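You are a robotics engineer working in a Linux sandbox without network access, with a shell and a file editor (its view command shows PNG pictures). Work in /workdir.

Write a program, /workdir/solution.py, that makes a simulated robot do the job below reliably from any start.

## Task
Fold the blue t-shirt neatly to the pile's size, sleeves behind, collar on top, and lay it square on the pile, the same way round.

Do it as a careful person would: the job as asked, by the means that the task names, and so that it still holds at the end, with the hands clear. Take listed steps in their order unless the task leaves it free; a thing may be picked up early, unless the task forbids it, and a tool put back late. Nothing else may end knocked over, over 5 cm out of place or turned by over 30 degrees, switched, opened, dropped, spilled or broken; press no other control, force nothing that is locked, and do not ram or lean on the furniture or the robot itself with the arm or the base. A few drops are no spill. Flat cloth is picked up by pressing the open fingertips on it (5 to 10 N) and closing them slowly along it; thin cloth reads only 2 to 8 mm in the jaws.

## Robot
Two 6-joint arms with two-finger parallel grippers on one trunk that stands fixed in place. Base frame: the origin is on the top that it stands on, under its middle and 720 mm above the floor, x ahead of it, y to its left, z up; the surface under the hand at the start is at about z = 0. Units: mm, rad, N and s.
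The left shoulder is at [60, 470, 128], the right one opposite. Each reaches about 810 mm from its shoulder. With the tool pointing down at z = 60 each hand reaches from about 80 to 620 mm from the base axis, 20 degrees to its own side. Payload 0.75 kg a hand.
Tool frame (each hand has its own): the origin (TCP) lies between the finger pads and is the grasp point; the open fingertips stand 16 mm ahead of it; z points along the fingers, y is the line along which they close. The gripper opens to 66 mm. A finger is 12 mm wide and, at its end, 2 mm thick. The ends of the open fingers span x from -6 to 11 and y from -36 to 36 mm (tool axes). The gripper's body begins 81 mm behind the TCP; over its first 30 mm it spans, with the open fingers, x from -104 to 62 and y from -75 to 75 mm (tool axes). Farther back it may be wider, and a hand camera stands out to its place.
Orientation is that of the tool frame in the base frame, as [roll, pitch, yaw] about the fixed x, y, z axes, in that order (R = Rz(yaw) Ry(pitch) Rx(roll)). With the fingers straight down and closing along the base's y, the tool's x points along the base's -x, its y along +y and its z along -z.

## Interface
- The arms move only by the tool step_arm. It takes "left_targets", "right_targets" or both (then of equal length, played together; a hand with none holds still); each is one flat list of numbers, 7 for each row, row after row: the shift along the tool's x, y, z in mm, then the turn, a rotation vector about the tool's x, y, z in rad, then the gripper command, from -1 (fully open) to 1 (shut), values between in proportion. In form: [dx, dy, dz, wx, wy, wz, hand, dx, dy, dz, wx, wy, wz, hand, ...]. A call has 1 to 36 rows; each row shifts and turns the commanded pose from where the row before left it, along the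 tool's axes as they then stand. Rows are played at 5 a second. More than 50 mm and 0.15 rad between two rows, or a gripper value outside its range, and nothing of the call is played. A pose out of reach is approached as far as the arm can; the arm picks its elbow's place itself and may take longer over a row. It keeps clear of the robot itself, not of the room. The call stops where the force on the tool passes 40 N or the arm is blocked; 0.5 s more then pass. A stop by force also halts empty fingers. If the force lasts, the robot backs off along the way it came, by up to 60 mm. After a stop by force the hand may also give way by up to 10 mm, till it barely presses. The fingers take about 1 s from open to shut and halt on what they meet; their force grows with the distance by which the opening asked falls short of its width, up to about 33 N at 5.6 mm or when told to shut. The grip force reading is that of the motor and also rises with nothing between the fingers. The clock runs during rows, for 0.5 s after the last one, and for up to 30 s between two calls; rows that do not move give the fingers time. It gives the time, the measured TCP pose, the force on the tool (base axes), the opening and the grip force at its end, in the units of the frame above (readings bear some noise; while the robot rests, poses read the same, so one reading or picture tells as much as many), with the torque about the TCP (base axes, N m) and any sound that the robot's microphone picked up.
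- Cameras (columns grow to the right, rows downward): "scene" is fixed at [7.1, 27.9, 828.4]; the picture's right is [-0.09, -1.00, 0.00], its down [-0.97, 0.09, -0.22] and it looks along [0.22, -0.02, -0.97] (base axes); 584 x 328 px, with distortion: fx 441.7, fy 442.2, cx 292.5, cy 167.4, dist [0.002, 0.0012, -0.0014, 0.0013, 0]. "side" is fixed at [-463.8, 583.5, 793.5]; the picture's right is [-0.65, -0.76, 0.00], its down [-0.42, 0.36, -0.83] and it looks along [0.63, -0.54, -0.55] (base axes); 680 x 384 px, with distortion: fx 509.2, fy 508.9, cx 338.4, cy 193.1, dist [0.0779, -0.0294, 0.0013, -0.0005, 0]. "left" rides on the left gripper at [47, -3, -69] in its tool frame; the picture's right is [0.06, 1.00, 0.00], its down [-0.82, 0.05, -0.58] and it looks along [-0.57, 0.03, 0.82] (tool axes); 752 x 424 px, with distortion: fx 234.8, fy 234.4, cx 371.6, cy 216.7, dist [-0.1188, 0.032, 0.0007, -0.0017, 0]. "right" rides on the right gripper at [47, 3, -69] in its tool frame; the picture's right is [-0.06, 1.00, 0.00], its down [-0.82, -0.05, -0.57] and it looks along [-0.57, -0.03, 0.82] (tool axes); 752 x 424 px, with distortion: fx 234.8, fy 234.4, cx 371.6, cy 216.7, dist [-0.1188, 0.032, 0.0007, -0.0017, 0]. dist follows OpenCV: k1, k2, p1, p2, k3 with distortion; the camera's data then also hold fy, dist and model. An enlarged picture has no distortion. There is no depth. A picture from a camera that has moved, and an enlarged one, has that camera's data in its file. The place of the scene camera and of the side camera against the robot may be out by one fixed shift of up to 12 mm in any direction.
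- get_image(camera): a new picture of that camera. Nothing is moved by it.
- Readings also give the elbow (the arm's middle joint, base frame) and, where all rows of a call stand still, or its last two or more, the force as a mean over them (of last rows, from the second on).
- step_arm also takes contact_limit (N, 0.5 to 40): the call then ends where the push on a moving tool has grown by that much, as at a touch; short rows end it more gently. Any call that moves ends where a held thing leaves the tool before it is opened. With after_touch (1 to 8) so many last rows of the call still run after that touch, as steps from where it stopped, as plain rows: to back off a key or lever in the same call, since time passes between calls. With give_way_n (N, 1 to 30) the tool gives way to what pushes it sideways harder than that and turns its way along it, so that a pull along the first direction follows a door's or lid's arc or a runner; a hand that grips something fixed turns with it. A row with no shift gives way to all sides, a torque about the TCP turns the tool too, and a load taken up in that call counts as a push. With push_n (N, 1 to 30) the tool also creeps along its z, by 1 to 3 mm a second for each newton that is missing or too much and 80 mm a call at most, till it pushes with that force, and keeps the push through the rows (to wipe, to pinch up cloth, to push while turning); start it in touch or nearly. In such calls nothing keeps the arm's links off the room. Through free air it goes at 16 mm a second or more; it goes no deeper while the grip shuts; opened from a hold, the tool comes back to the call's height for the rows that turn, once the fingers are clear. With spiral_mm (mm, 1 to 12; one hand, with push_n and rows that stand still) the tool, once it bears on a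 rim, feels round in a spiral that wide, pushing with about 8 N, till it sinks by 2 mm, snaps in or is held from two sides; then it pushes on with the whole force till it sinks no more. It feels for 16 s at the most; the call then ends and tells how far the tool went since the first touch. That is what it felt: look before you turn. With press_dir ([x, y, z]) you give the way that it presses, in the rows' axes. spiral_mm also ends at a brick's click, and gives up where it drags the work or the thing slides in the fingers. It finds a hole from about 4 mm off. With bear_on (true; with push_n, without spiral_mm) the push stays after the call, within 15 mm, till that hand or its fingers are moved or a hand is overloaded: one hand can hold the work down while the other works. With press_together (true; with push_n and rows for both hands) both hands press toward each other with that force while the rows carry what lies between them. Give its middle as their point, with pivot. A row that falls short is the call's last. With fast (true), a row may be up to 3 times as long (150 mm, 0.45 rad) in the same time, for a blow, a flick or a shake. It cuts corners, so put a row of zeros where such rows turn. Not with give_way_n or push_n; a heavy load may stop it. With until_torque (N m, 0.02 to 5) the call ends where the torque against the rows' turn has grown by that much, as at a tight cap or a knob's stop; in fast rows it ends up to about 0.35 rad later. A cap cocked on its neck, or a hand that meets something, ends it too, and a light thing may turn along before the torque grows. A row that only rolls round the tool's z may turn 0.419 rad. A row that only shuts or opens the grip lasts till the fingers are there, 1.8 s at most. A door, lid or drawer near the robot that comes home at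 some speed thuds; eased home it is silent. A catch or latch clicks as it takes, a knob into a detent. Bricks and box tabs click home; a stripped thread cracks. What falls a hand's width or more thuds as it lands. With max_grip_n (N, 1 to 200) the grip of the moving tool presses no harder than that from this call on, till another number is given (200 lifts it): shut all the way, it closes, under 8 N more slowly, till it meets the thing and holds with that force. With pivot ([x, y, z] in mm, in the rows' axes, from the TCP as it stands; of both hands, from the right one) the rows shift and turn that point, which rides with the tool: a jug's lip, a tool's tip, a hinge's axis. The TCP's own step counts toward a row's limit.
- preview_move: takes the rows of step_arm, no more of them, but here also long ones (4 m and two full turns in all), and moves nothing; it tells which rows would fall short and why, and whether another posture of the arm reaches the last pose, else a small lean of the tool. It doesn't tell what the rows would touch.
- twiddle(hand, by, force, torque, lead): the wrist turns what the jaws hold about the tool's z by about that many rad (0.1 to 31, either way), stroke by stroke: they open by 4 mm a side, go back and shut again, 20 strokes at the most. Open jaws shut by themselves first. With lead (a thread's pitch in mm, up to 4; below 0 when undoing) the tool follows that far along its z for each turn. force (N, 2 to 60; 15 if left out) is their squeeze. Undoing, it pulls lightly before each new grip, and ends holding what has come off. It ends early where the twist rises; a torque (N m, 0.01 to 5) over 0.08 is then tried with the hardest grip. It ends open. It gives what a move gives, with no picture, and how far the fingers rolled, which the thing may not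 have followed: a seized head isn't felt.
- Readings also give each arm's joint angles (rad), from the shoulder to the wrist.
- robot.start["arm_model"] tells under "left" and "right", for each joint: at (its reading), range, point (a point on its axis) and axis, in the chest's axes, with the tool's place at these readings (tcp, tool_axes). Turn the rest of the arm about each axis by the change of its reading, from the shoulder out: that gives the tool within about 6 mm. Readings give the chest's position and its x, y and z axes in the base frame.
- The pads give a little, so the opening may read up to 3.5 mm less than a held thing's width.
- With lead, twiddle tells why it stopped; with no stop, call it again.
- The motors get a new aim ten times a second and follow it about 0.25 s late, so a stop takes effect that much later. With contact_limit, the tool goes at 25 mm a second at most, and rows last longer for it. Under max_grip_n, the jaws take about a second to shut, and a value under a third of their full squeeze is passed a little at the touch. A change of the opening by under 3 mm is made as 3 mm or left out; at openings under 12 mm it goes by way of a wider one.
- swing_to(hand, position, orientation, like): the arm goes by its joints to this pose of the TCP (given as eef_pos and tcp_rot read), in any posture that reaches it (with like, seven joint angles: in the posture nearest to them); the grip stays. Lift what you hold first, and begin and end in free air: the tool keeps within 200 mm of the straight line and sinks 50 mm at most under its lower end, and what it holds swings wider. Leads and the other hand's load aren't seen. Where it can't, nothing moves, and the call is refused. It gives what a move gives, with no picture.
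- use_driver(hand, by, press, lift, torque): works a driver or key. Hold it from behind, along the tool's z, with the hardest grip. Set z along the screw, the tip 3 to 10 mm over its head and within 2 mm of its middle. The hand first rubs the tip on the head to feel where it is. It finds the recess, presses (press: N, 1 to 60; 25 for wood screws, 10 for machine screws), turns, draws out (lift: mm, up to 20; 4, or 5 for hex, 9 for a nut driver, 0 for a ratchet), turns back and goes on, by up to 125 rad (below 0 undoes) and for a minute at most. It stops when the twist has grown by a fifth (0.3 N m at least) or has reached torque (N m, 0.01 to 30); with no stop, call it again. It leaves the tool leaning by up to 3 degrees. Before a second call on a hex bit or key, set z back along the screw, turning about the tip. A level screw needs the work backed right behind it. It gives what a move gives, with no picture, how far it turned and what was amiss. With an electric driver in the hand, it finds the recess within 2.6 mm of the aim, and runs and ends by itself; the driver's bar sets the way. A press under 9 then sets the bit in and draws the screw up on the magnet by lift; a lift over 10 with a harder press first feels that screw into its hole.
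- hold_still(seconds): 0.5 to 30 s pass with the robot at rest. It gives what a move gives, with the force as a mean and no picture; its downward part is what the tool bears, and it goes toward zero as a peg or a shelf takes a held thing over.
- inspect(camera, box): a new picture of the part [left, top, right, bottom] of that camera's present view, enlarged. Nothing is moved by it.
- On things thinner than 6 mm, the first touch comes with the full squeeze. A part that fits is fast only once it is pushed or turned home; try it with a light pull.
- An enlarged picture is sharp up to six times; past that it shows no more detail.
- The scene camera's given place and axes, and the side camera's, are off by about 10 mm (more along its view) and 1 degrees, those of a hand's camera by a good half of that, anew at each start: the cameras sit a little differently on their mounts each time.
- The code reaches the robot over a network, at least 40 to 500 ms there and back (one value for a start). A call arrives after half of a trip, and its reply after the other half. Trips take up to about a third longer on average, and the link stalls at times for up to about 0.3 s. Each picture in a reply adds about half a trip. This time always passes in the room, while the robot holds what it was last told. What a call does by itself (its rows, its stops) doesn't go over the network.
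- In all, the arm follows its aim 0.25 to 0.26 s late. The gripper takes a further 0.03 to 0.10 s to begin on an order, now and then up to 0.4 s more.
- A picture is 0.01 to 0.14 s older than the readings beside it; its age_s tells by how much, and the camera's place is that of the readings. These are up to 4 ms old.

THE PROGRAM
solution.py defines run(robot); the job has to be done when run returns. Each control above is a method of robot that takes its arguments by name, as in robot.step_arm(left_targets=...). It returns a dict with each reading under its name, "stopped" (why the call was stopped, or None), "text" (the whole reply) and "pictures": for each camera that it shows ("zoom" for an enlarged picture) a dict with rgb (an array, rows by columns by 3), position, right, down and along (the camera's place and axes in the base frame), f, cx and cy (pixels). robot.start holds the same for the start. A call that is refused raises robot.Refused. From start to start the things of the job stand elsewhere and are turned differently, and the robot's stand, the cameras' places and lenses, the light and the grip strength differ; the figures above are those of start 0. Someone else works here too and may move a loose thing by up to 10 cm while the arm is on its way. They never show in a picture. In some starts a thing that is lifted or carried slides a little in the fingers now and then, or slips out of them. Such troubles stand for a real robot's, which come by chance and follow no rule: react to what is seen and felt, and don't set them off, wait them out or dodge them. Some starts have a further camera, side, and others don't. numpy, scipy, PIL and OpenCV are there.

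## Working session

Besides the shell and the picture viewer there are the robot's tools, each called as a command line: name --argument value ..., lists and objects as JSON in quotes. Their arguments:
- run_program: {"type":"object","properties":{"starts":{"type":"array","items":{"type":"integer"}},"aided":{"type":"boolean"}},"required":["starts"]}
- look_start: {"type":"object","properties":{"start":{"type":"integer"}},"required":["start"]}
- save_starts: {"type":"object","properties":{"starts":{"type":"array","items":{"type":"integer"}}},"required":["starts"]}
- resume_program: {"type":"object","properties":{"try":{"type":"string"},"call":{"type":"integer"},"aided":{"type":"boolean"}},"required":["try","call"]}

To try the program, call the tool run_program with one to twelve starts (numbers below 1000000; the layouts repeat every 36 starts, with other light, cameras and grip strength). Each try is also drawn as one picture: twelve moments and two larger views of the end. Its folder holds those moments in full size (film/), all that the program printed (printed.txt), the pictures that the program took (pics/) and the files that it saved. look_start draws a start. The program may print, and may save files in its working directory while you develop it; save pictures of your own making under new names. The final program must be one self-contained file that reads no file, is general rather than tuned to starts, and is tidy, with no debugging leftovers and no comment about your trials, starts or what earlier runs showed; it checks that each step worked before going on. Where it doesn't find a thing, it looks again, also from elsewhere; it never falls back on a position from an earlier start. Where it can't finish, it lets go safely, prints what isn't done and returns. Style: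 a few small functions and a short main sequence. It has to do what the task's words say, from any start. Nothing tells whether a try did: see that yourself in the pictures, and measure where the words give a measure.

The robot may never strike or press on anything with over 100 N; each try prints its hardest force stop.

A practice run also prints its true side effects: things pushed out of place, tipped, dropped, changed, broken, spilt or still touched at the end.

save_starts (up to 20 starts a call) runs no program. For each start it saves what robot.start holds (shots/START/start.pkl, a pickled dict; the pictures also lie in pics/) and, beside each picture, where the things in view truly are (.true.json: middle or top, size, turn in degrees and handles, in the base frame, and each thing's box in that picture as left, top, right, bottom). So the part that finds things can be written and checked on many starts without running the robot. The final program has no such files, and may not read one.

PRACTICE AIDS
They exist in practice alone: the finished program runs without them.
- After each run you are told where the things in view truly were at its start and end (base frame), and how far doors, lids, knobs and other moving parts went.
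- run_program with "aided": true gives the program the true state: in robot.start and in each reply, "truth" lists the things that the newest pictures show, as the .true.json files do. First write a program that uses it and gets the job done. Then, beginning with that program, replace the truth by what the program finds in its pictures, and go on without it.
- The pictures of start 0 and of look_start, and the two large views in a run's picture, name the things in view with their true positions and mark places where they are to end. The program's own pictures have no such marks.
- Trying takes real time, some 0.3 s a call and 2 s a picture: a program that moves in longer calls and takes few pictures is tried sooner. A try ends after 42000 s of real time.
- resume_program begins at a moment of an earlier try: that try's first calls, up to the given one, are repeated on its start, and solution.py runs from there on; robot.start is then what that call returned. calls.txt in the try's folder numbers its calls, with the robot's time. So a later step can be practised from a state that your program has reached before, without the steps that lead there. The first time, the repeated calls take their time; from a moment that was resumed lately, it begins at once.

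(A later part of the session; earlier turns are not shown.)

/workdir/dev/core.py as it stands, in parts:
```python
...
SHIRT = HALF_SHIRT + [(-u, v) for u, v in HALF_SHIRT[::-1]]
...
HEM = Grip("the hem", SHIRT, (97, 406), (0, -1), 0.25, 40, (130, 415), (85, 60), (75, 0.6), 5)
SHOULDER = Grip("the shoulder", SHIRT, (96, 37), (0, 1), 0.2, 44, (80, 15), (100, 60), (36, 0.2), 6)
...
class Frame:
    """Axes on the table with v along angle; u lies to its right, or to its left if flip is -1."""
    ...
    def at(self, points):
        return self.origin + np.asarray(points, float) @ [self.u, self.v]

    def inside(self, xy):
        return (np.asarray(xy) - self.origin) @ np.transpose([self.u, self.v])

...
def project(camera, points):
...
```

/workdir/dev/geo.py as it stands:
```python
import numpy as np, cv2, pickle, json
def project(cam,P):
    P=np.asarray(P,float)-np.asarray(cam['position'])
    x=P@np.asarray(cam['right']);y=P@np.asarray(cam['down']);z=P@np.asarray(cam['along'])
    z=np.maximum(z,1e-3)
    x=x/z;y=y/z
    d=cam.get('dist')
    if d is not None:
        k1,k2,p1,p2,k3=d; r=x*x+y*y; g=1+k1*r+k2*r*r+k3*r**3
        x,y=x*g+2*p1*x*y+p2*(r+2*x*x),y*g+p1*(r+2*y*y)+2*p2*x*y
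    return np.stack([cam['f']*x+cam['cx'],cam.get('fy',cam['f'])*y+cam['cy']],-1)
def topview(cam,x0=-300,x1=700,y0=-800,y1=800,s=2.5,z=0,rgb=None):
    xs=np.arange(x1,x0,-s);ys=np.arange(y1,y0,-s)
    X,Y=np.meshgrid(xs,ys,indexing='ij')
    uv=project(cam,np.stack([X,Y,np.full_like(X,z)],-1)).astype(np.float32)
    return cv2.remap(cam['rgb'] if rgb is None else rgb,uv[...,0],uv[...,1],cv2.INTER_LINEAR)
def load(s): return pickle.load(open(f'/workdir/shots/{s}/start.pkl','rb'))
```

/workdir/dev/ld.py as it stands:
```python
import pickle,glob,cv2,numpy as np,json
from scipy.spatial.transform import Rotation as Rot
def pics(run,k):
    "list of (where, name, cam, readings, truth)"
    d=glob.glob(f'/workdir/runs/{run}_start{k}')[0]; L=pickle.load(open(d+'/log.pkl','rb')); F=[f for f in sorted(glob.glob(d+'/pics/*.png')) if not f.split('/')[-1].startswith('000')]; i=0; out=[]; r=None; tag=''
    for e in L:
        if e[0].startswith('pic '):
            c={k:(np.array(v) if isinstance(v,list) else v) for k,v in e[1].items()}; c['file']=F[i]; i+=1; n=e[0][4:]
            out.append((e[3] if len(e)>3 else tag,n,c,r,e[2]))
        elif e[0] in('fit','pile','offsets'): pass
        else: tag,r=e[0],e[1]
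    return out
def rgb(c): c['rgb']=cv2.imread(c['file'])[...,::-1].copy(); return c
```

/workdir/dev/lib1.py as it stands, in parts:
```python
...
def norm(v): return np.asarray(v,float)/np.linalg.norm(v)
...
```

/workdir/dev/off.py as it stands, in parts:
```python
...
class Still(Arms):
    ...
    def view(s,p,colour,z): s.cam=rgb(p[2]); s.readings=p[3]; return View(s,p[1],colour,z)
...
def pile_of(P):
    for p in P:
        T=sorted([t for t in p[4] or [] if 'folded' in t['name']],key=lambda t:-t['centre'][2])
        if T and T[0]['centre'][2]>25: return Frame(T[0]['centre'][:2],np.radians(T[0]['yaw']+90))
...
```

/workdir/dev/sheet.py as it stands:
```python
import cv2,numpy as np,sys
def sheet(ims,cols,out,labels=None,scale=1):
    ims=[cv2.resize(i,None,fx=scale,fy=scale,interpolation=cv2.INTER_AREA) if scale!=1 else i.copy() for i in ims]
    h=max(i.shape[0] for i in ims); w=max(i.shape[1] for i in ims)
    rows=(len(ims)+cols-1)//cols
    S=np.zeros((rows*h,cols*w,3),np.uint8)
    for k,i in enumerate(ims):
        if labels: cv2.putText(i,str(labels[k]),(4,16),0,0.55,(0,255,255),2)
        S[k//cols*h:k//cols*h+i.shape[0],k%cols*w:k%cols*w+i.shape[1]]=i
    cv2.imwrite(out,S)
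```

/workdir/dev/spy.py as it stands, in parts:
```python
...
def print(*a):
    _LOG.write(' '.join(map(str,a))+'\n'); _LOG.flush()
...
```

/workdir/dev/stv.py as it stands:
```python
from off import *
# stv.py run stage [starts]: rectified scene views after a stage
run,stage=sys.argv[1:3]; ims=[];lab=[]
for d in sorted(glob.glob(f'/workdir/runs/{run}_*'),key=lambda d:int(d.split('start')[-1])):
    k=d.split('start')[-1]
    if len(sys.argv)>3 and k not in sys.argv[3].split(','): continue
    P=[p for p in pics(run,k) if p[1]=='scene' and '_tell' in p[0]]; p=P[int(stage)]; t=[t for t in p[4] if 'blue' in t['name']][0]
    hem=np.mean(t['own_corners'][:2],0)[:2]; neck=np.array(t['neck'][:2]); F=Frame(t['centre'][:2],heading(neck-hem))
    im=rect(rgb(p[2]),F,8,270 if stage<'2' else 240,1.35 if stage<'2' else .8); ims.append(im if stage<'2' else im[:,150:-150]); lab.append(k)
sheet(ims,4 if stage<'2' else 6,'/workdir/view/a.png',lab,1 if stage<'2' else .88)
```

View /workdir/view/b.png

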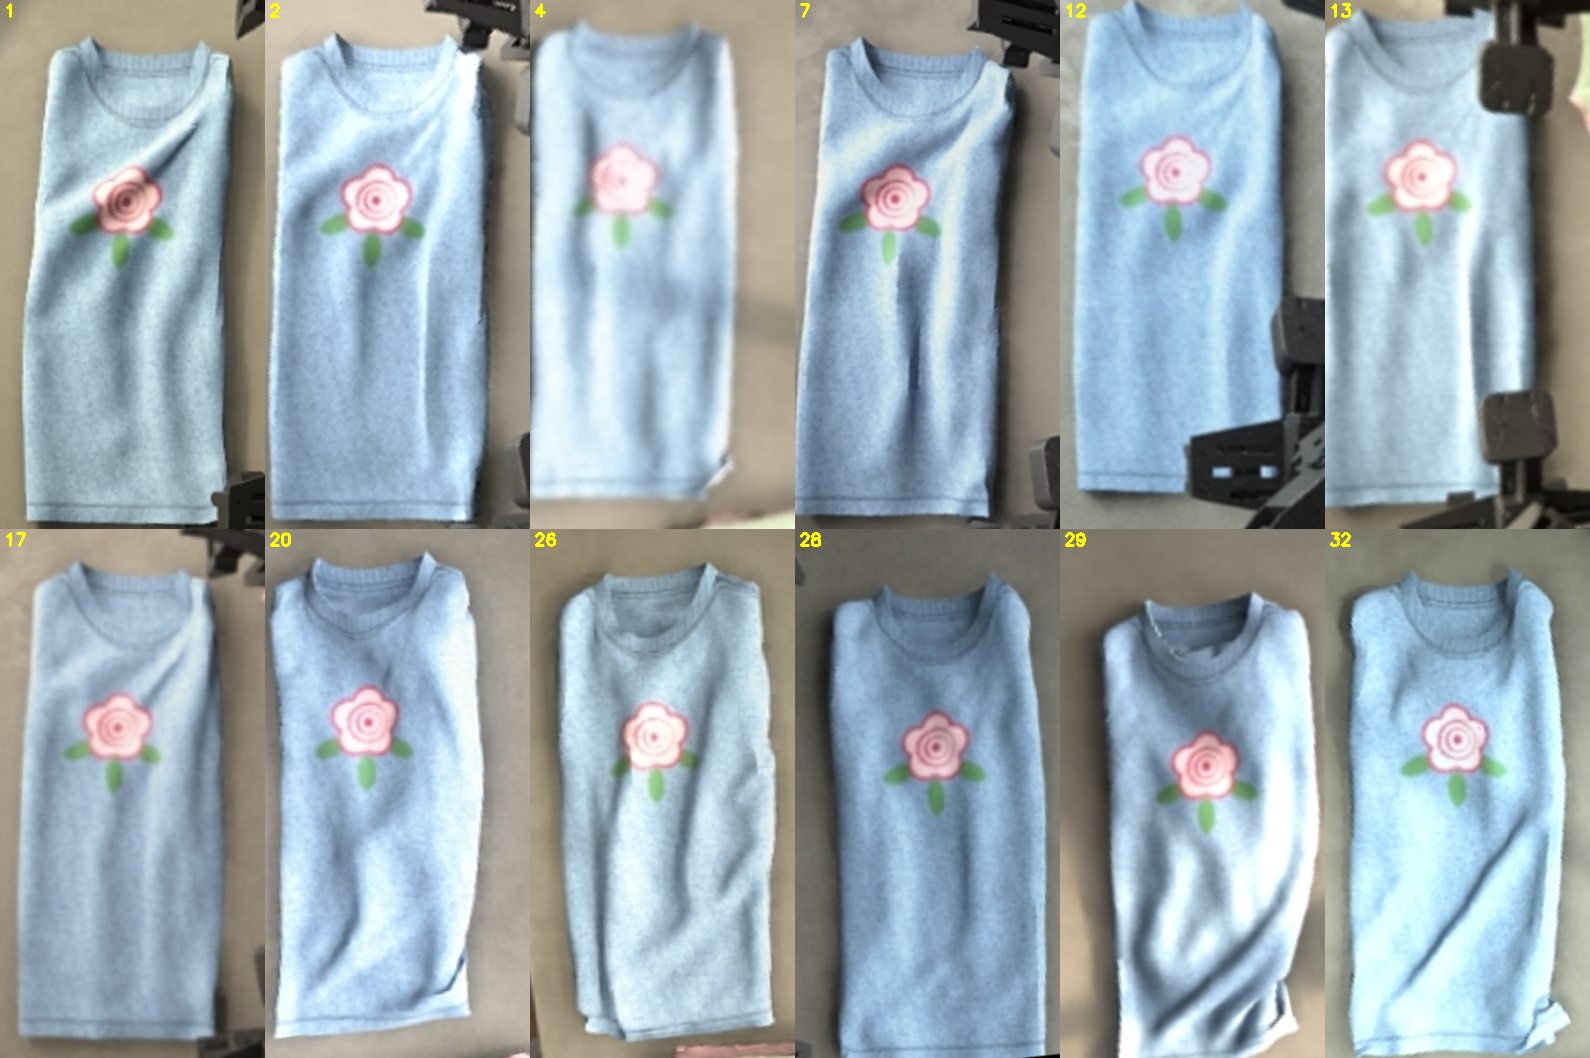

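View /workdir/view/a.png

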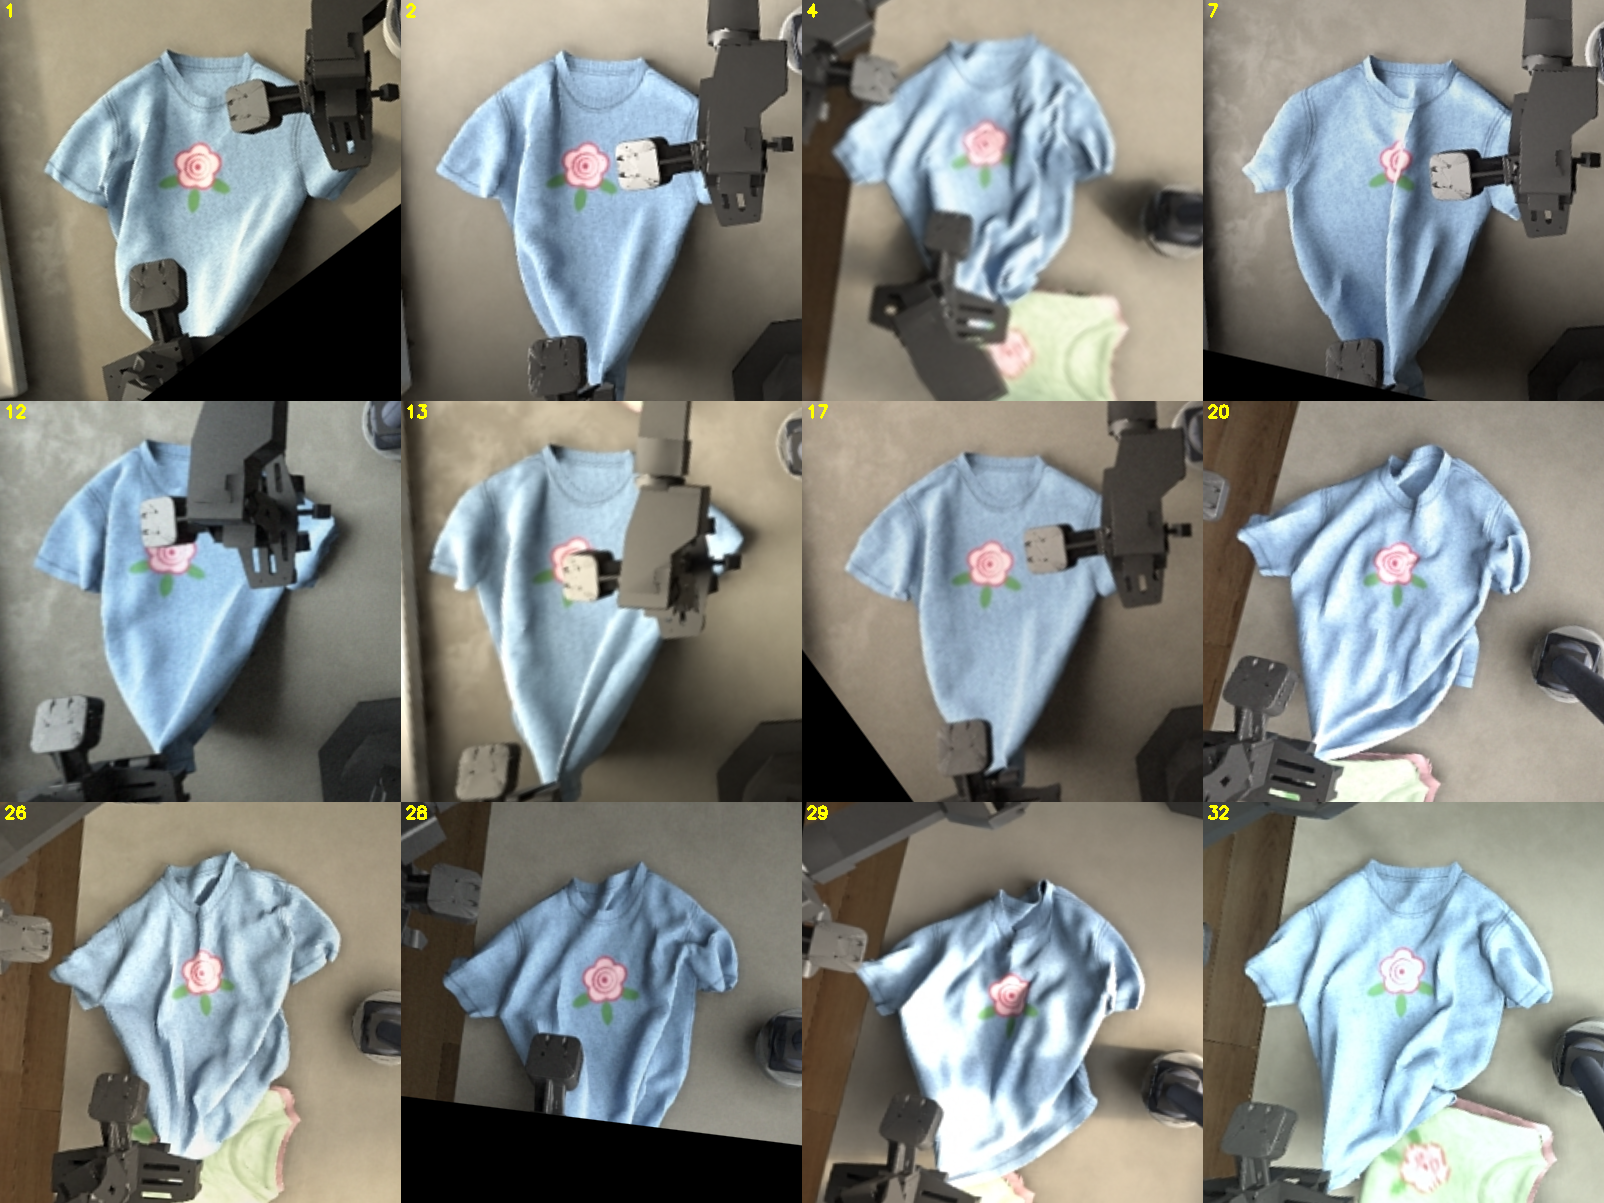

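```bash
cd /workdir/dev; cat > pm.py <<'EOF'
from off import *
run=sys.argv[1]
for d in sorted(glob.glob(f'/workdir/runs/{run}_*'),key=lambda d:int(d.split('start')[-1])):
    k=d.split('start')[-1]; P=pics(run,k); F=last=pile_of(P); o=''
    for p in P:
        G=pile_of([p])
        if G and np.linalg.norm(G.origin-last.origin)>2.5: o+=' %s %s;'%(p[0][-28:],F.inside(G.origin).round()); last=G
    print(k,o)
EOF
python3 pm.py 020; python3 - <<'EOF'
from off import *
P=pics('020',13); print([t for t in P[-2][4]])
EOF
grep -A2 -E "lay_on_pile" ../runs/020_start13/log.txt | grep -v "^--" | cut -c1-170 | head -60; python3 stv.py 020 0
```

```text
1  _tell [  5. -13.];
2 
4 
7 
12 
13  _tell [ -0. -12.];
17  _tell [  2. -12.];
20 
26 
28 
29 
32 
[{'name': 'blue t-shirt', 'centre': [186.0, -180.0, 50.0], 'corners': [[55.0, -168.0, 58.0], [159.0, -316.0, 60.0], [332.0, -231.0, 58.0], [172.0, -28.0, 3.0]], 'top_z': 73.0, 'own_corners': [[172.0, -28.0, 3.0], [310.0, -196.0, 49.0], [230.0, -153.0, 54.0], [231.0, -117.0, 54.0]], 'lies_open': 0.33, 'neck': [285.0, -124.0, 42.0]}, {'name': 'folded t-shirt', 'centre': [191.0, -188.0, 31.0], 'size': [189.0, 229.0, 21.0], 'yaw': -58.0, 'tilt': 0, 'foot_top_z': [21.0, 42.0]}, {'name': 'folded t-shirt', 'centre': [198.0, -182.0, 10.0], 'size': [189.0, 229.0, 21.0], 'yaw': -60.0, 'tilt': 0, 'foot_top_z': [-2.0, 22.0]}]
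98 lay_on_pile wall 2 clock 146.2 
    l cmd [351. 142.  77.] off [2.7 0.3 4. ] rot [ 0.2 -0.5  0. ] tilt 30 cross 1 F [2.5, -1.1, 5.3] w 65.9 gf 0
    r cmd [242.  88.  81.] off [-0.3 -2.5 -1.5] rot [-0.7 -0.6 -0.1] tilt 33 cross -0 F [0.7, 3.4, 4.8] w 66.1 gf 0
99 lay_on_pile.pinch wall 1 clock 147.5 
    l cmd [351. 143.  42.] off [1.4 1.  2.8] rot [ 0.2 -0.4 -0.1] tilt 30 cross 1 F [-0.1, 0.3, 3.9] w 43.9 gf 0
    r cmd [241.  88.  46.] off [ 0.8 -1.6 -1.5] rot [-0.7 -0.8 -0.1] tilt 33 cross -1 F [-0.6, 3.0, 5.7] w 43.9 gf 0
100 lay_on_pile.pinch wall 15 clock 148.9 
    l cmd [350. 142.  18.] off [2.5 1.5 3.7] rot [ 0.1 -0.4  0.1] tilt 30 cross 1 F [1.9, -1.8, 5.0] w 43.9 gf 0
    r cmd [240.  90.  22.] off [ 2.7 -1.4  1.3] rot [-0.6 -0.9 -0.2] tilt 33 cross -0 F [0.5, 1.8, 6.7] w 43.9 gf 0
101 lay_on_pile.pinch.press_and_shut wall 146 clock 155.8 
    l cmd [350. 142.  18.] off [ 2.7 -0.3  0.8] rot [-0.5 -0.4  0.3] tilt 30 cross 2 F [0.7, 0.5, 9.9] w 3.8 gf 22
    r cmd [240.  90.  22.] off [2.9 1.5 0.1] rot [ 0.2 -1.2  0.4] tilt 34 cross 0 F [-0.8, -1.2, 10.1] w 8.3 gf 6
102 lay_on_pile.pinch wall 22 clock 156.8 
    r cmd [240.  90.  33.] off [  1.7  -1.8 -11. ] rot [-0.9 -0.9  0.3] tilt 33 cross -1 F [0.8, 0.0, -0.2] w 8.1 gf 5
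103 lay_on_pile.pinch wall 15 clock 157.5 
    r cmd [240.  90.  33.] off [  1.6  -1.9 -10.9] rot [-0.9 -0.8  0.2] tilt 33 cross -1 F [0.8, 0.4, -0.8] w 8.1 gf 5
104 lay_on_pile wall 96 clock 163.5 
    l cmd [293. -50. 295.] off [-2.6 -0.3 -6.7] rot [ 0.8 -0.1 -0.1] tilt 46 cross 0 F [0.5, -1.9, 3.0] w 3.2 gf 22
    r cmd [ 366. -148.  287.] off [-0.8 -0.7 -4.9] rot [-1.  -0.1 -0.1] tilt 42 cross -0 F [-12.7, -6.5, -7.3] w 7.0 gf 2
105 lay_on_pile wall 18 clock 164.7 
    l cmd [288. -53. 273.] off [-0.4  0.7 -3.3] rot [ 0.8 -0.3  0.1] tilt 46 cross 0 F [1.6, -4.0, 4.9] w 3.2 gf 22
    r cmd [ 362. -151.  265.] off [ 1.5  2.1 -8.7] rot [-1.1  0.6  0.3] tilt 42 cross 0 F [14.2, 8.1, 5.1] w 7.0 gf 3
106 lay_on_pile wall 17 clock 165.8 
    l cmd [275. -62. 263.] off [-0.8  0.7 -1.2] rot [ 0.6 -0.4  0.2] tilt 46 cross 0 F [0.9, -0.2, 5.5] w 3.2 gf 22
    r cmd [ 348. -162.  261.] off [ 1.7  2.2 -8.9] rot [-1.   0.7  0.4] tilt 42 cross 0 F [14.2, 6.9, 4.2] w 7.0 gf 3
107 lay_on_pile wall 21 clock 167.1 
    l cmd [223. -95. 229.] off [-1.1  1.2 -3.9] rot [ 0.8 -0.6 -0.1] tilt 46 cross 0 F [-1.5, 3.9, 3.0] w 3.2 gf 22
    r cmd [ 296. -195.  229.] off [ 0.1  1.5 -6.6] rot [-0.8  0.4  0.4] tilt 42 cross 0 F [12.3, 6.4, 3.1] w 7.0 gf 3
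108 lay_on_pile wall 34 clock 168.8 
    l cmd [ 137. -150.  139.] off [ 0.7  5.1 -8.9] rot [ 1.5 -0.8  0.1] tilt 45 cross 0 F [-0.6, 15.5, 0.6] w 3.2 gf 22
    r cmd [ 214. -249.  134.] off [ 1.3 -0.7 -3.7] rot [-0.6 -0.1  0.5] tilt 42 cross -0 F [9.0, 5.3, 0.1] w 7.0 gf 2
109 lay_on_pile wall 32 clock 170.2 
    l cmd [  86. -187.   95.] off [ 1.6  3.9 -9.6] rot [ 0.9 -1.1 -0.2] tilt 39 cross -6 F [2.4, 20.2, -1.8] w 3.2 gf 22
    r cmd [ 162. -280.   83.] off [ 1.4 -0.7 -2.2] rot [-0.7 -0.3  0.4] tilt 41 cross -0 F [9.6, 4.2, -0.7] w 7.0 gf 2
110 lay_on_pile wall 37 clock 171.4 
    l cmd [  67. -198.   83.] off [ 2.9  4.  -8.1] rot [ 0.9 -1.1 -0.2] tilt 35 cross -11 F [1.1, 21.8, 0.4] w 3.2 gf 22
    r cmd [ 143. -292.   69.] off [ 3.5 -0.1 -0. ] rot [-0.3 -0.7  0.1] tilt 42 cross -1 F [8.9, 4.6, 1.0] w 7.6 gf 4
111 lay_on_pile.let_go wall 63 clock 174.1 
    l cmd [  54. -206.  143.] off [  1.5   3.2 -10. ] rot [ 0.9 -0.4 -0. ] tilt 37 cross -10 F [1.8, 25.3, -4.0] w 30.2 gf 0
    r cmd [ 131. -300.  129.] off [-2.  -1.9 -5.8] rot [-0.3 -0.1  0.4] tilt 42 cross -1 F [-1.9, 2.0, -8.0] w 29.7 gf 0
```

View /workdir/view/a.png

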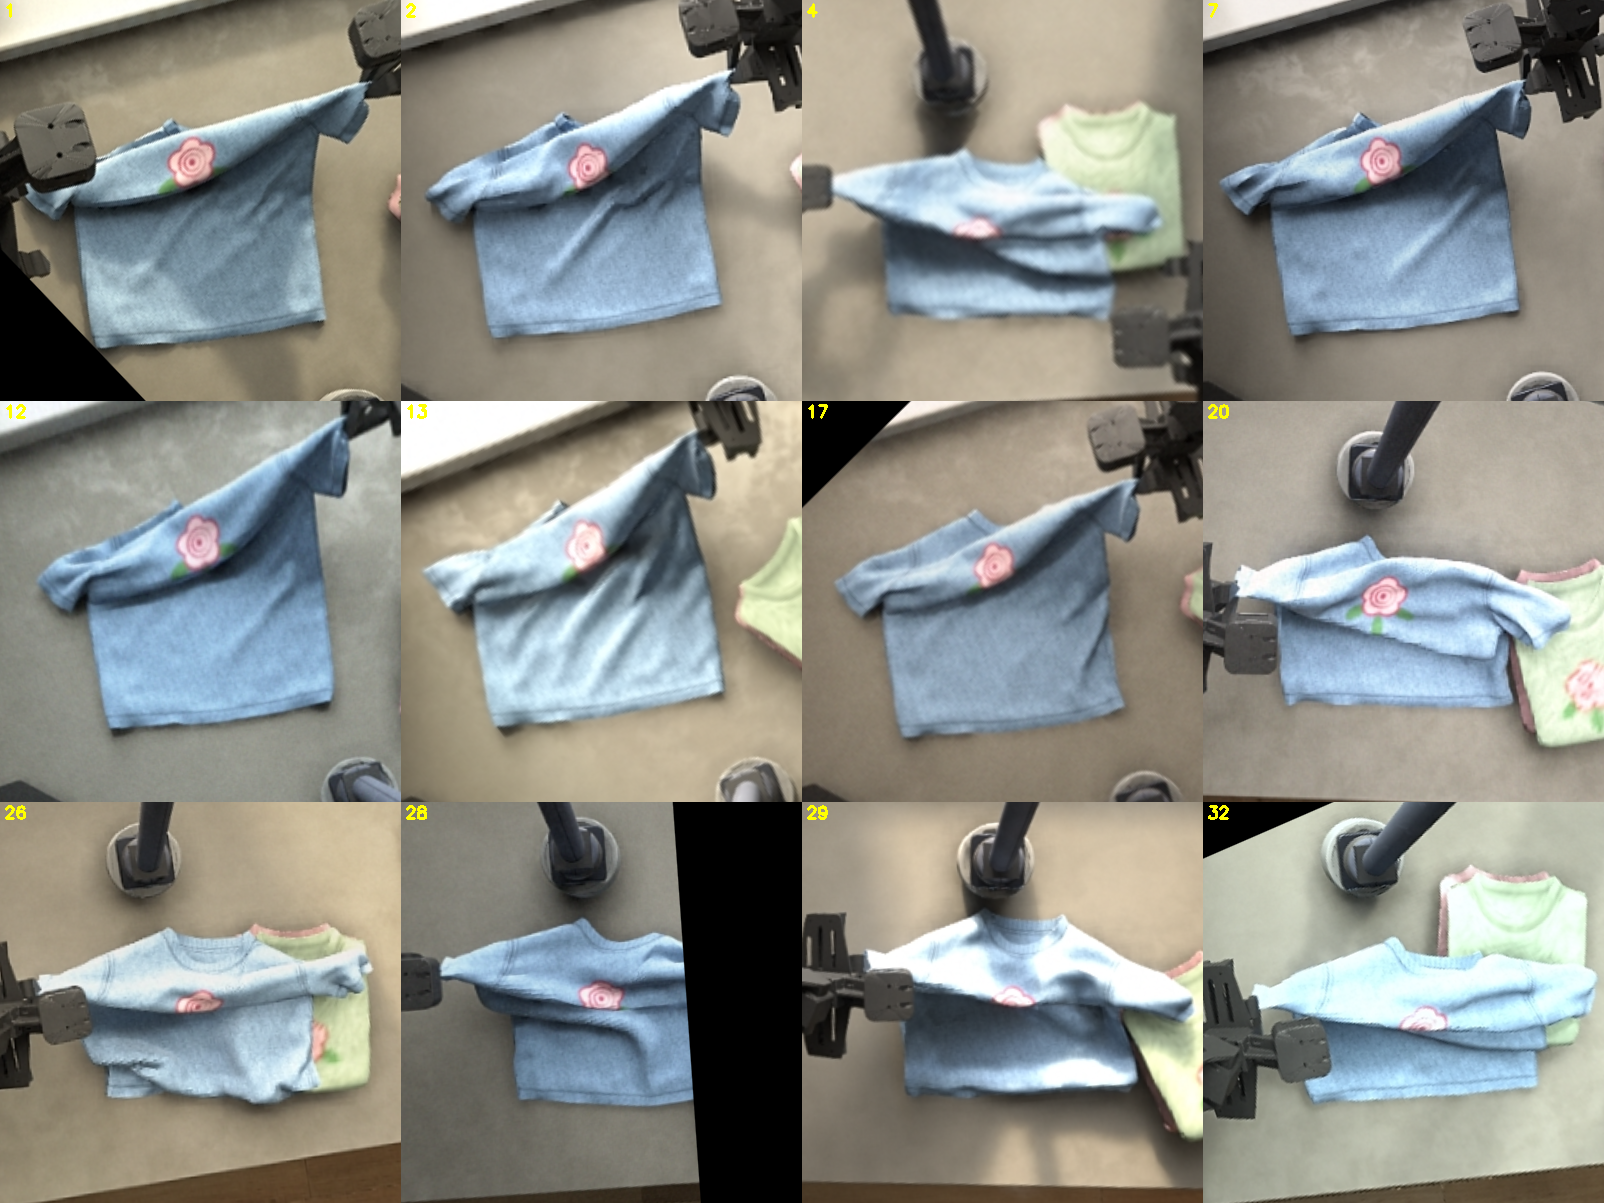

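```bash
cd /workdir/dev; cat > gv.py <<'EOF'
from off import *
# gv.py run which(hem|shoulder) starts : last hand picture before the pinch with the fitted outline
run,which=sys.argv[1:3]; ims=[];lab=[]
for k in sys.argv[3].split(','):
    d=glob.glob(f'/workdir/runs/{run}_start{k}')[0]; L=pickle.load(open(d+'/log.pkl','rb')); P=pics(run,k); S=Still(); S.offsets=[e[1] for e in L if e[0]=='offsets'][0]
    fits=[L[i+1] for i,e in enumerate(L) if e[0].startswith('pic ') and 'home_in' in e[3]]; Q=[p for p in P if 'home_in' in p[0]]; g=HEM if which=='hem' else SHOULDER
    for j in([6,8] if which=='hem' else [9,11]):
        V=S.view(Q[j],blue,5); im=V.camera['rgb'][...,::-1].copy(); F=Frame(*fits[j][1:4]); o=np.array(SHIRT,float); o=np.concatenate([np.linspace(a,b,10) for a,b in zip(o,o[1:])])
        for q in project(V.camera,np.c_[F.at(o),[5]*len(o)]): cv2.circle(im,tuple(np.int32(np.clip(q,-999,2000)).tolist()),1,(0,0,255),-1)
        cv2.circle(im,tuple(np.int32(project(V.camera,np.r_[F.at(g.point),5])).tolist()),4,(0,255,255),-1); ims.append(im[:330,130:620]); lab.append('%s %.2f'%(k,fits[j][4]))
sheet(ims,4,'/workdir/view/a.png',lab,.8)
EOF
python3 gv.py 020 shoulder 4,20,26,28,29,32,1,7; cp ../view/a.png ../view/b.png; python3 gv.py 020 hem 4,20,26,28,29,32,1,7
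for k in 1 2 7 12 13 17 4 20 26 28 29 32; do echo $k $(grep -A2 "press_and_shut" ../runs/020_start$k/log.txt | grep -oE "^    [lr] |w [0-9.]+ gf [0-9]+" | tr -d '\n' | sed 's/    / | /g'); done
```

```text
1 | l w 3.2 gf 32 | r w 3.8 gf 31 | l w 3.2 gf 28 | r w 3.2 gf 31 | l w 4.9 gf 29 | r w 4.5 gf 29
2 | l w 2.5 gf 30 | r w 3.4 gf 32 | l w 3.4 gf 33 | r w 3.4 gf 28 | l w 5.9 gf 25 | r w 5.0 gf 30
7 | l w 3.2 gf 33 | r w 4.1 gf 30 | l w 3.8 gf 33 | r w 3.2 gf 33 | l w 5.6 gf 29 | r w 4.1 gf 23
12 | l w 3.4 gf 24 | r w 3.9 gf 33 | l w 3.4 gf 33 | r w 3.4 gf 24 | l w 5.2 gf 23 | r w 4.4 gf 33
13 | l w 6.5 gf 3 | r w 3.8 gf 22 | l w 3.4 gf 22 | r w 3.4 gf 22 | l w 3.8 gf 22 | r w 8.3 gf 6
17 | l w 3.3 gf 27 | r w 3.6 gf 30 | l w 3.3 gf 33 | r w 3.0 gf 31 | l w 5.0 gf 30 | r w 4.6 gf 33
4 | l w 4.8 gf 8 | r w 4.8 gf 5 | l w 3.7 gf 27 | r w 4.4 gf 8 | l w 7.1 gf 5 | r w 6.5 gf 14
20 | l w 2.0 gf 27 | r w 4.7 gf 5 | l w 2.7 gf 7 | r w 4.3 gf 9 | l w 6.5 gf 6 | r w 6.8 gf 4
26 | l w 3.7 gf 26 | r w 3.5 gf 26 | l w 3.6 gf 26 | r w 4.9 gf 6 | l w 7.3 gf 5 | r w 7.7 gf 6
28 | l w 2.5 gf 30 | r w 3.4 gf 27 | l w 3.1 gf 33 | r w 3.6 gf 34 | l w 5.0 gf 33 | r w 4.3 gf 23
29 | l w 3.9 gf 22 | r w 5.5 gf 3 | l w 3.5 gf 2 | r w 4.3 gf 8 | l w 7.8 gf 4 | r w 3.1 gf 22
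32 | l w 3.6 gf 20 | r w 6.0 gf 3 | l w 3.6 gf 20 | r w 7.0 gf 3 | l w 7.5 gf 10 | r w 6.6 gf 6
```

View /workdir/view/a.png

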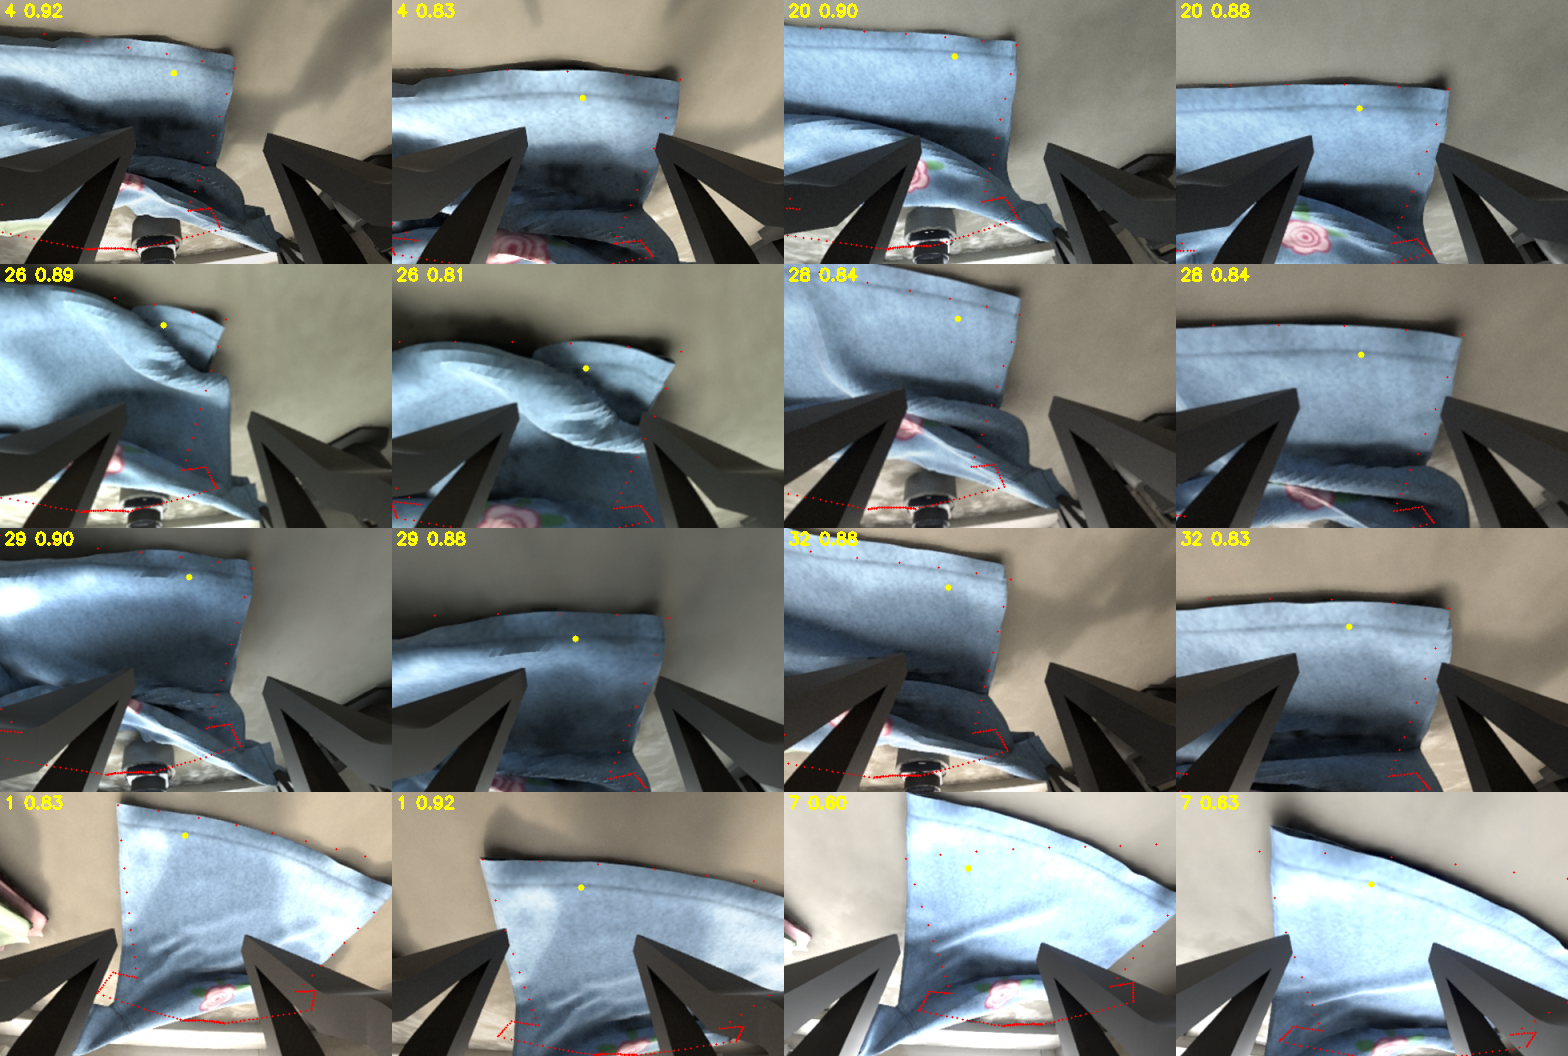

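View /workdir/view/b.png

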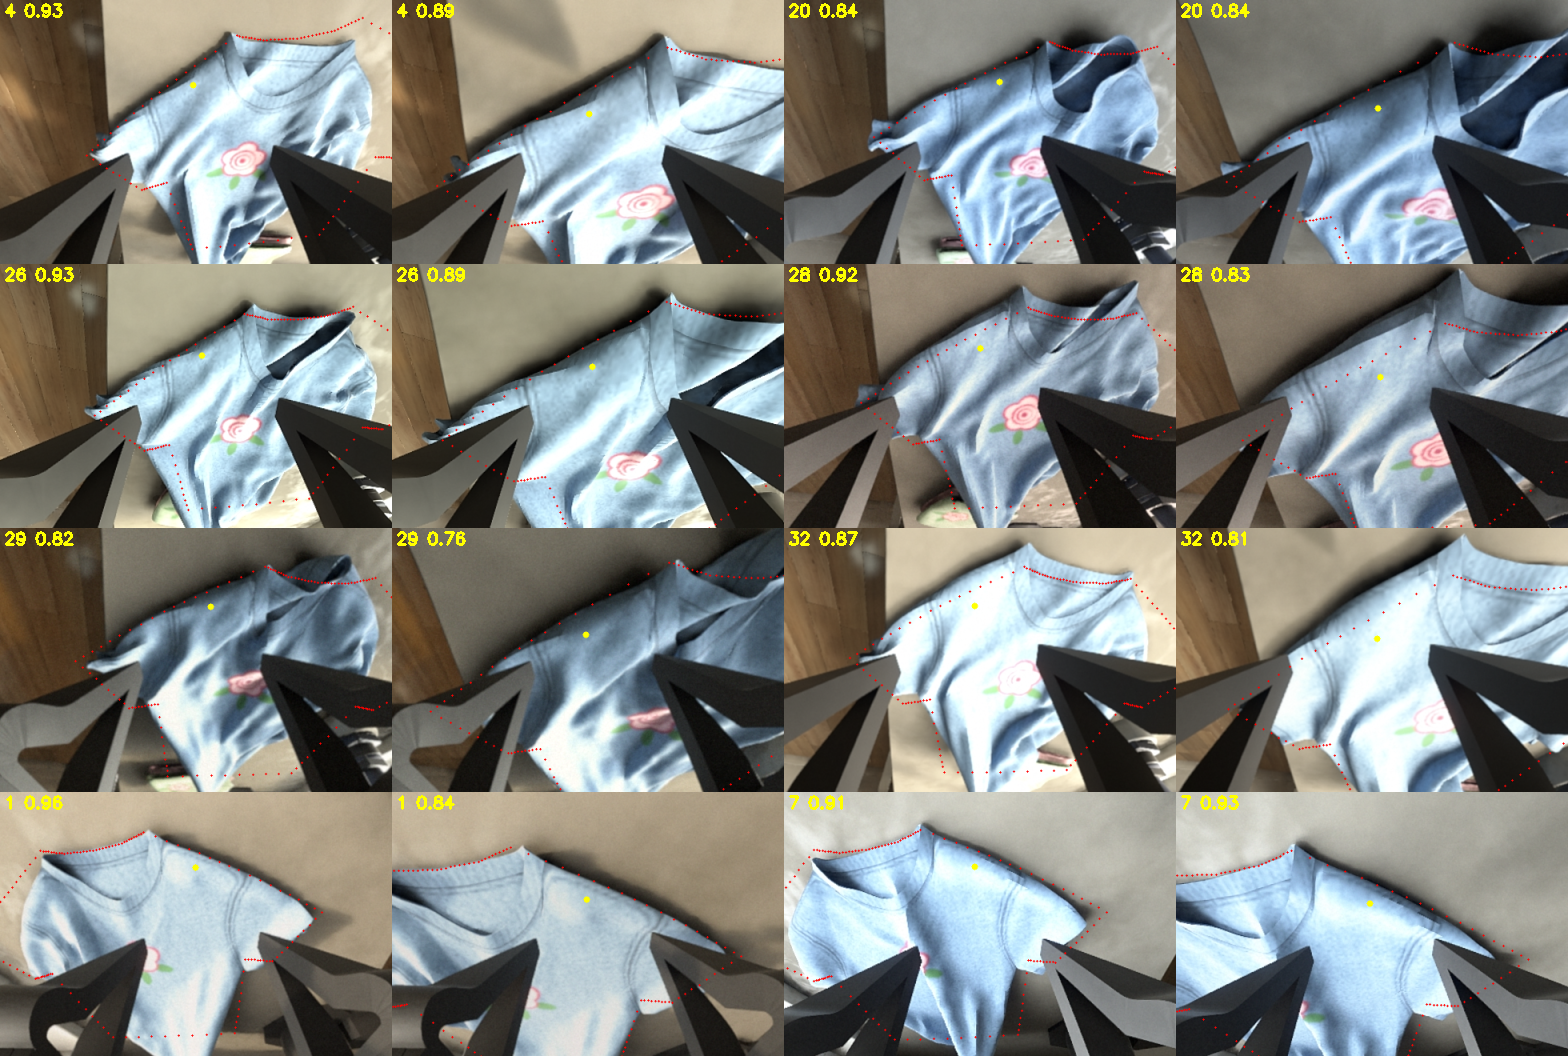

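```bash
cd /workdir/dev; python3 - <<'EOF'
import pickle,glob
for k in(29,4,13):
    L=pickle.load(open(f'/workdir/runs/020_start{k}/log.pkl','rb'))
    for h in('left','right'):
        o=[]
        for e in L:
            if e[0].startswith('pic') or e[0] in('fit','pile','offsets'): continue
            if e[2][h][6]==0: o.append('%s:%.1f/%.0f'%(e[0].split('.')[-1][:5],e[1][h+'_gripper_width'],e[1][h+'_grip_force']))
            elif o and o[-1]!='|': o.append('|')
        print(k,h,' '.join(o))
EOF
grep -h TEXT ../runs/020_start29/log.txt | sort | uniq -c | cut -c1-300; grep -h -A3 press_and ../runs/020_start29/log.txt | cut -c1-150; cat grips.py | head -20
```

```text
29 left press:3.9/22 pinch:3.9/22 pinch:3.9/22 sprea:3.9/22 sprea:3.9/22 | press:3.5/2 pinch:2.3/22 pinch:2.3/22 lay_c:2.3/22 lay_c:2.0/22 let_g:2.0/22 rise:2.0/22 home_:2.0/22 home_:2.0/22 home_:2.0/22 pinch:2.3/22 pinch:2.3/22 press:2.3/22 pinch:2.3/22 pinch:2.3/22 fold_:2.3/22 fold_:2.0/22 fold_:2.0/22 | press:7.8/4 pinch:7.4/4 pinch:7.4/3 lay_o:2.3/20 lay_o:2.3/21 lay_o:2.3/20 lay_o:2.3/20 lay_o:2.3/20 lay_o:2.3/20 lay_o:2.3/21 |
29 right press:5.5/3 pinch:3.5/22 pinch:3.5/22 sprea:3.5/22 sprea:3.5/22 let_g:3.5/21 sprea:3.5/22 home_:3.5/22 home_:3.5/22 home_:3.5/22 pinch:3.5/22 pinch:3.5/22 press:3.5/22 pinch:3.5/22 pinch:3.5/23 lay_c:3.5/22 lay_c:3.5/22 | press:4.3/8 pinch:3.9/8 pinch:3.9/7 fold_:3.9/8 fold_:3.9/7 fold_:3.9/8 | press:3.1/22 pinch:3.1/22 pinch:3.1/22 lay_o:3.1/21 lay_o:3.1/22 lay_o:3.1/22 lay_o:3.1/22 lay_o:3.1/22 lay_o:3.1/22 lay_o:3.1/22 |
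4 left press:4.8/8 pinch:4.8/7 pinch:4.8/8 sprea:4.8/7 sprea:4.8/7 | press:3.7/27 lay_c:3.1/27 lay_c:3.1/27 let_g:3.1/27 rise:3.1/27 home_:3.1/27 home_:3.1/27 home_:3.1/27 pinch:3.1/27 pinch:3.1/27 press:3.1/27 pinch:3.1/27 pinch:3.1/28 fold_:3.1/27 fold_:3.1/26 fold_:3.1/27 | press:7.1/5 pinch:6.8/4 pinch:6.8/3 lay_o:3.4/27 lay_o:3.4/27 lay_o:3.4/27 lay_o:3.4/27 lay_o:3.4/27 lay_o:3.4/27 lay_o:3.4/27 |
4 right press:4.8/5 pinch:4.4/4 pinch:4.4/5 sprea:4.4/4 sprea:4.4/4 let_g:4.4/4 sprea:4.4/4 home_:4.4/4 home_:4.4/4 home_:4.4/4 pinch:4.4/5 pinch:4.4/4 press:4.4/5 lay_c:4.8/5 lay_c:4.4/4 | press:4.4/8 pinch:4.4/7 pinch:4.4/6 fold_:4.1/7 fold_:4.1/7 fold_:4.1/7 | press:6.5/14 pinch:5.1/27 pinch:5.1/27 lay_o:4.8/28 lay_o:4.8/27 lay_o:4.8/27 lay_o:4.8/27 lay_o:4.8/27 lay_o:4.8/27 lay_o:4.8/26 |
13 left press:6.5/3 pinch:3.4/22 pinch:3.4/22 sprea:3.4/22 sprea:3.4/22 | press:3.4/22 lay_c:3.1/22 lay_c:2.9/22 let_g:2.9/22 rise:2.9/22 home_:2.9/23 home_:2.9/22 home_:2.9/22 pinch:2.9/22 pinch:2.9/21 press:2.9/22 fold_:2.9/22 fold_:2.9/22 fold_:2.9/22 | press:3.8/22 pinch:3.8/22 pinch:3.8/22 lay_o:3.2/22 lay_o:3.2/22 lay_o:3.2/22 lay_o:3.2/22 lay_o:3.2/22 lay_o:3.2/22 lay_o:3.2/22 |
13 right press:3.8/22 pinch:3.8/22 pinch:3.8/22 sprea:3.8/22 sprea:3.8/22 let_g:3.8/22 sprea:3.8/22 home_:3.8/22 home_:3.8/22 home_:3.8/22 pinch:3.8/22 pinch:3.8/22 press:3.8/22 lay_c:3.4/22 lay_c:3.4/22 | press:3.4/22 fold_:3.2/22 fold_:3.2/22 fold_:3.2/22 | press:8.3/6 pinch:8.1/5 pinch:8.1/5 lay_o:7.0/2 lay_o:7.0/3 lay_o:7.0/3 lay_o:7.0/3 lay_o:7.0/2 lay_o:7.0/2 lay_o:7.6/4 |
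45 take.pinch.press_and_shut wall 281 clock 62.0 
    l cmd [183.  99.  19.] off [-3.4 -2.6 -1.6] rot [-0.9 -0.3 -0.5] tilt 17 cross -0 F [-6.2, 10.2, 18.8] w 3.9 gf 22
    r cmd [ 237. -128.   19.] off [ 7.2  2.6 -2.3] rot [ 0.8 -1.2 -0.3] tilt 17 cross -2 F [1.3, 0.7, 7.8] w 5.5 gf 3
46 take.pinch wall 76 clock 63.7 
--
61 take.pinch.press_and_shut wall 157 clock 91.3 
    l cmd [308. -55.  21.] off [ 3.  -2.3  1. ] rot [-1.1 -0.4  0.5] tilt 14 cross -0 F [8.8, -14.3, 12.4] w 3.5 gf 2
62 take.pinch wall 35 clock 92.8 
    l cmd [308. -55.  32.] off [ 2.3  0.2 -4.6] rot [ 0.1 -0.2  0.1] tilt 14 cross -2 F [3.5, -6.0, 3.0] w 2.3 gf 22
--
77 take.pinch.press_and_shut wall 88 clock 120.9 
    r cmd [ 334. -154.   19.] off [ 2.4  2.3 -1.2] rot [ 0.7 -0.6 -0.3] tilt 12 cross -1 F [-1.4, -1.7, 11.2] w 4.3 gf 8
78 take.pinch wall 15 clock 122.1 
    r cmd [ 334. -154.   30.] off [ -2.1  -2.7 -11.3] rot [-0.8  0.7 -0.2] tilt 11 cross 1 F [2.5, 3.0, -8.0] w 3.9 gf 8
--
105 lay_on_pile.pinch.press_and_shut wall 158 clock 169.1 
    l cmd [230. -60.  19.] off [ 0.8 -4.6  1.6] rot [-1.2 -1.  -0.2] tilt 32 cross 2 F [-0.6, -2.5, 10.3] w 7.8 gf 4
    r cmd [345. -84.  20.] off [ 3.1  1.1 -1.6] rot [ 0.5 -0.4 -0.6] tilt 32 cross -2 F [2.5, 0.6, 9.9] w 3.1 gf 22
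106 lay_on_pile.pinch wall 21 clock 170.1 
import pickle,glob,sys,os
for d in sorted(glob.glob(f'../runs/{sys.argv[1]}*'),key=lambda d:int(d.split('start')[-1])):
    if not os.path.exists(d+'/log.pkl'): print(d,'no log'); continue
    L=pickle.load(open(d+'/log.pkl','rb')); T=open(d+'/log.txt').read().split('\n')
    print(d.split('start')[-1],T[0][:20],T[-2][:15],end=' '); t=0
    for tag,r,_ in L:
        if tag.startswith('pic'): continue
        if tag in sys.argv[2:]: print('|%s %.1fs L%.1f/%.0f R%.1f/%.0f'%(tag[:2],r['clock']-t,r['left_gripper_width'],r['left_grip_force'],r['right_gripper_width'],r['right_grip_force']),end='')
        t=r['clock']
    print()
```

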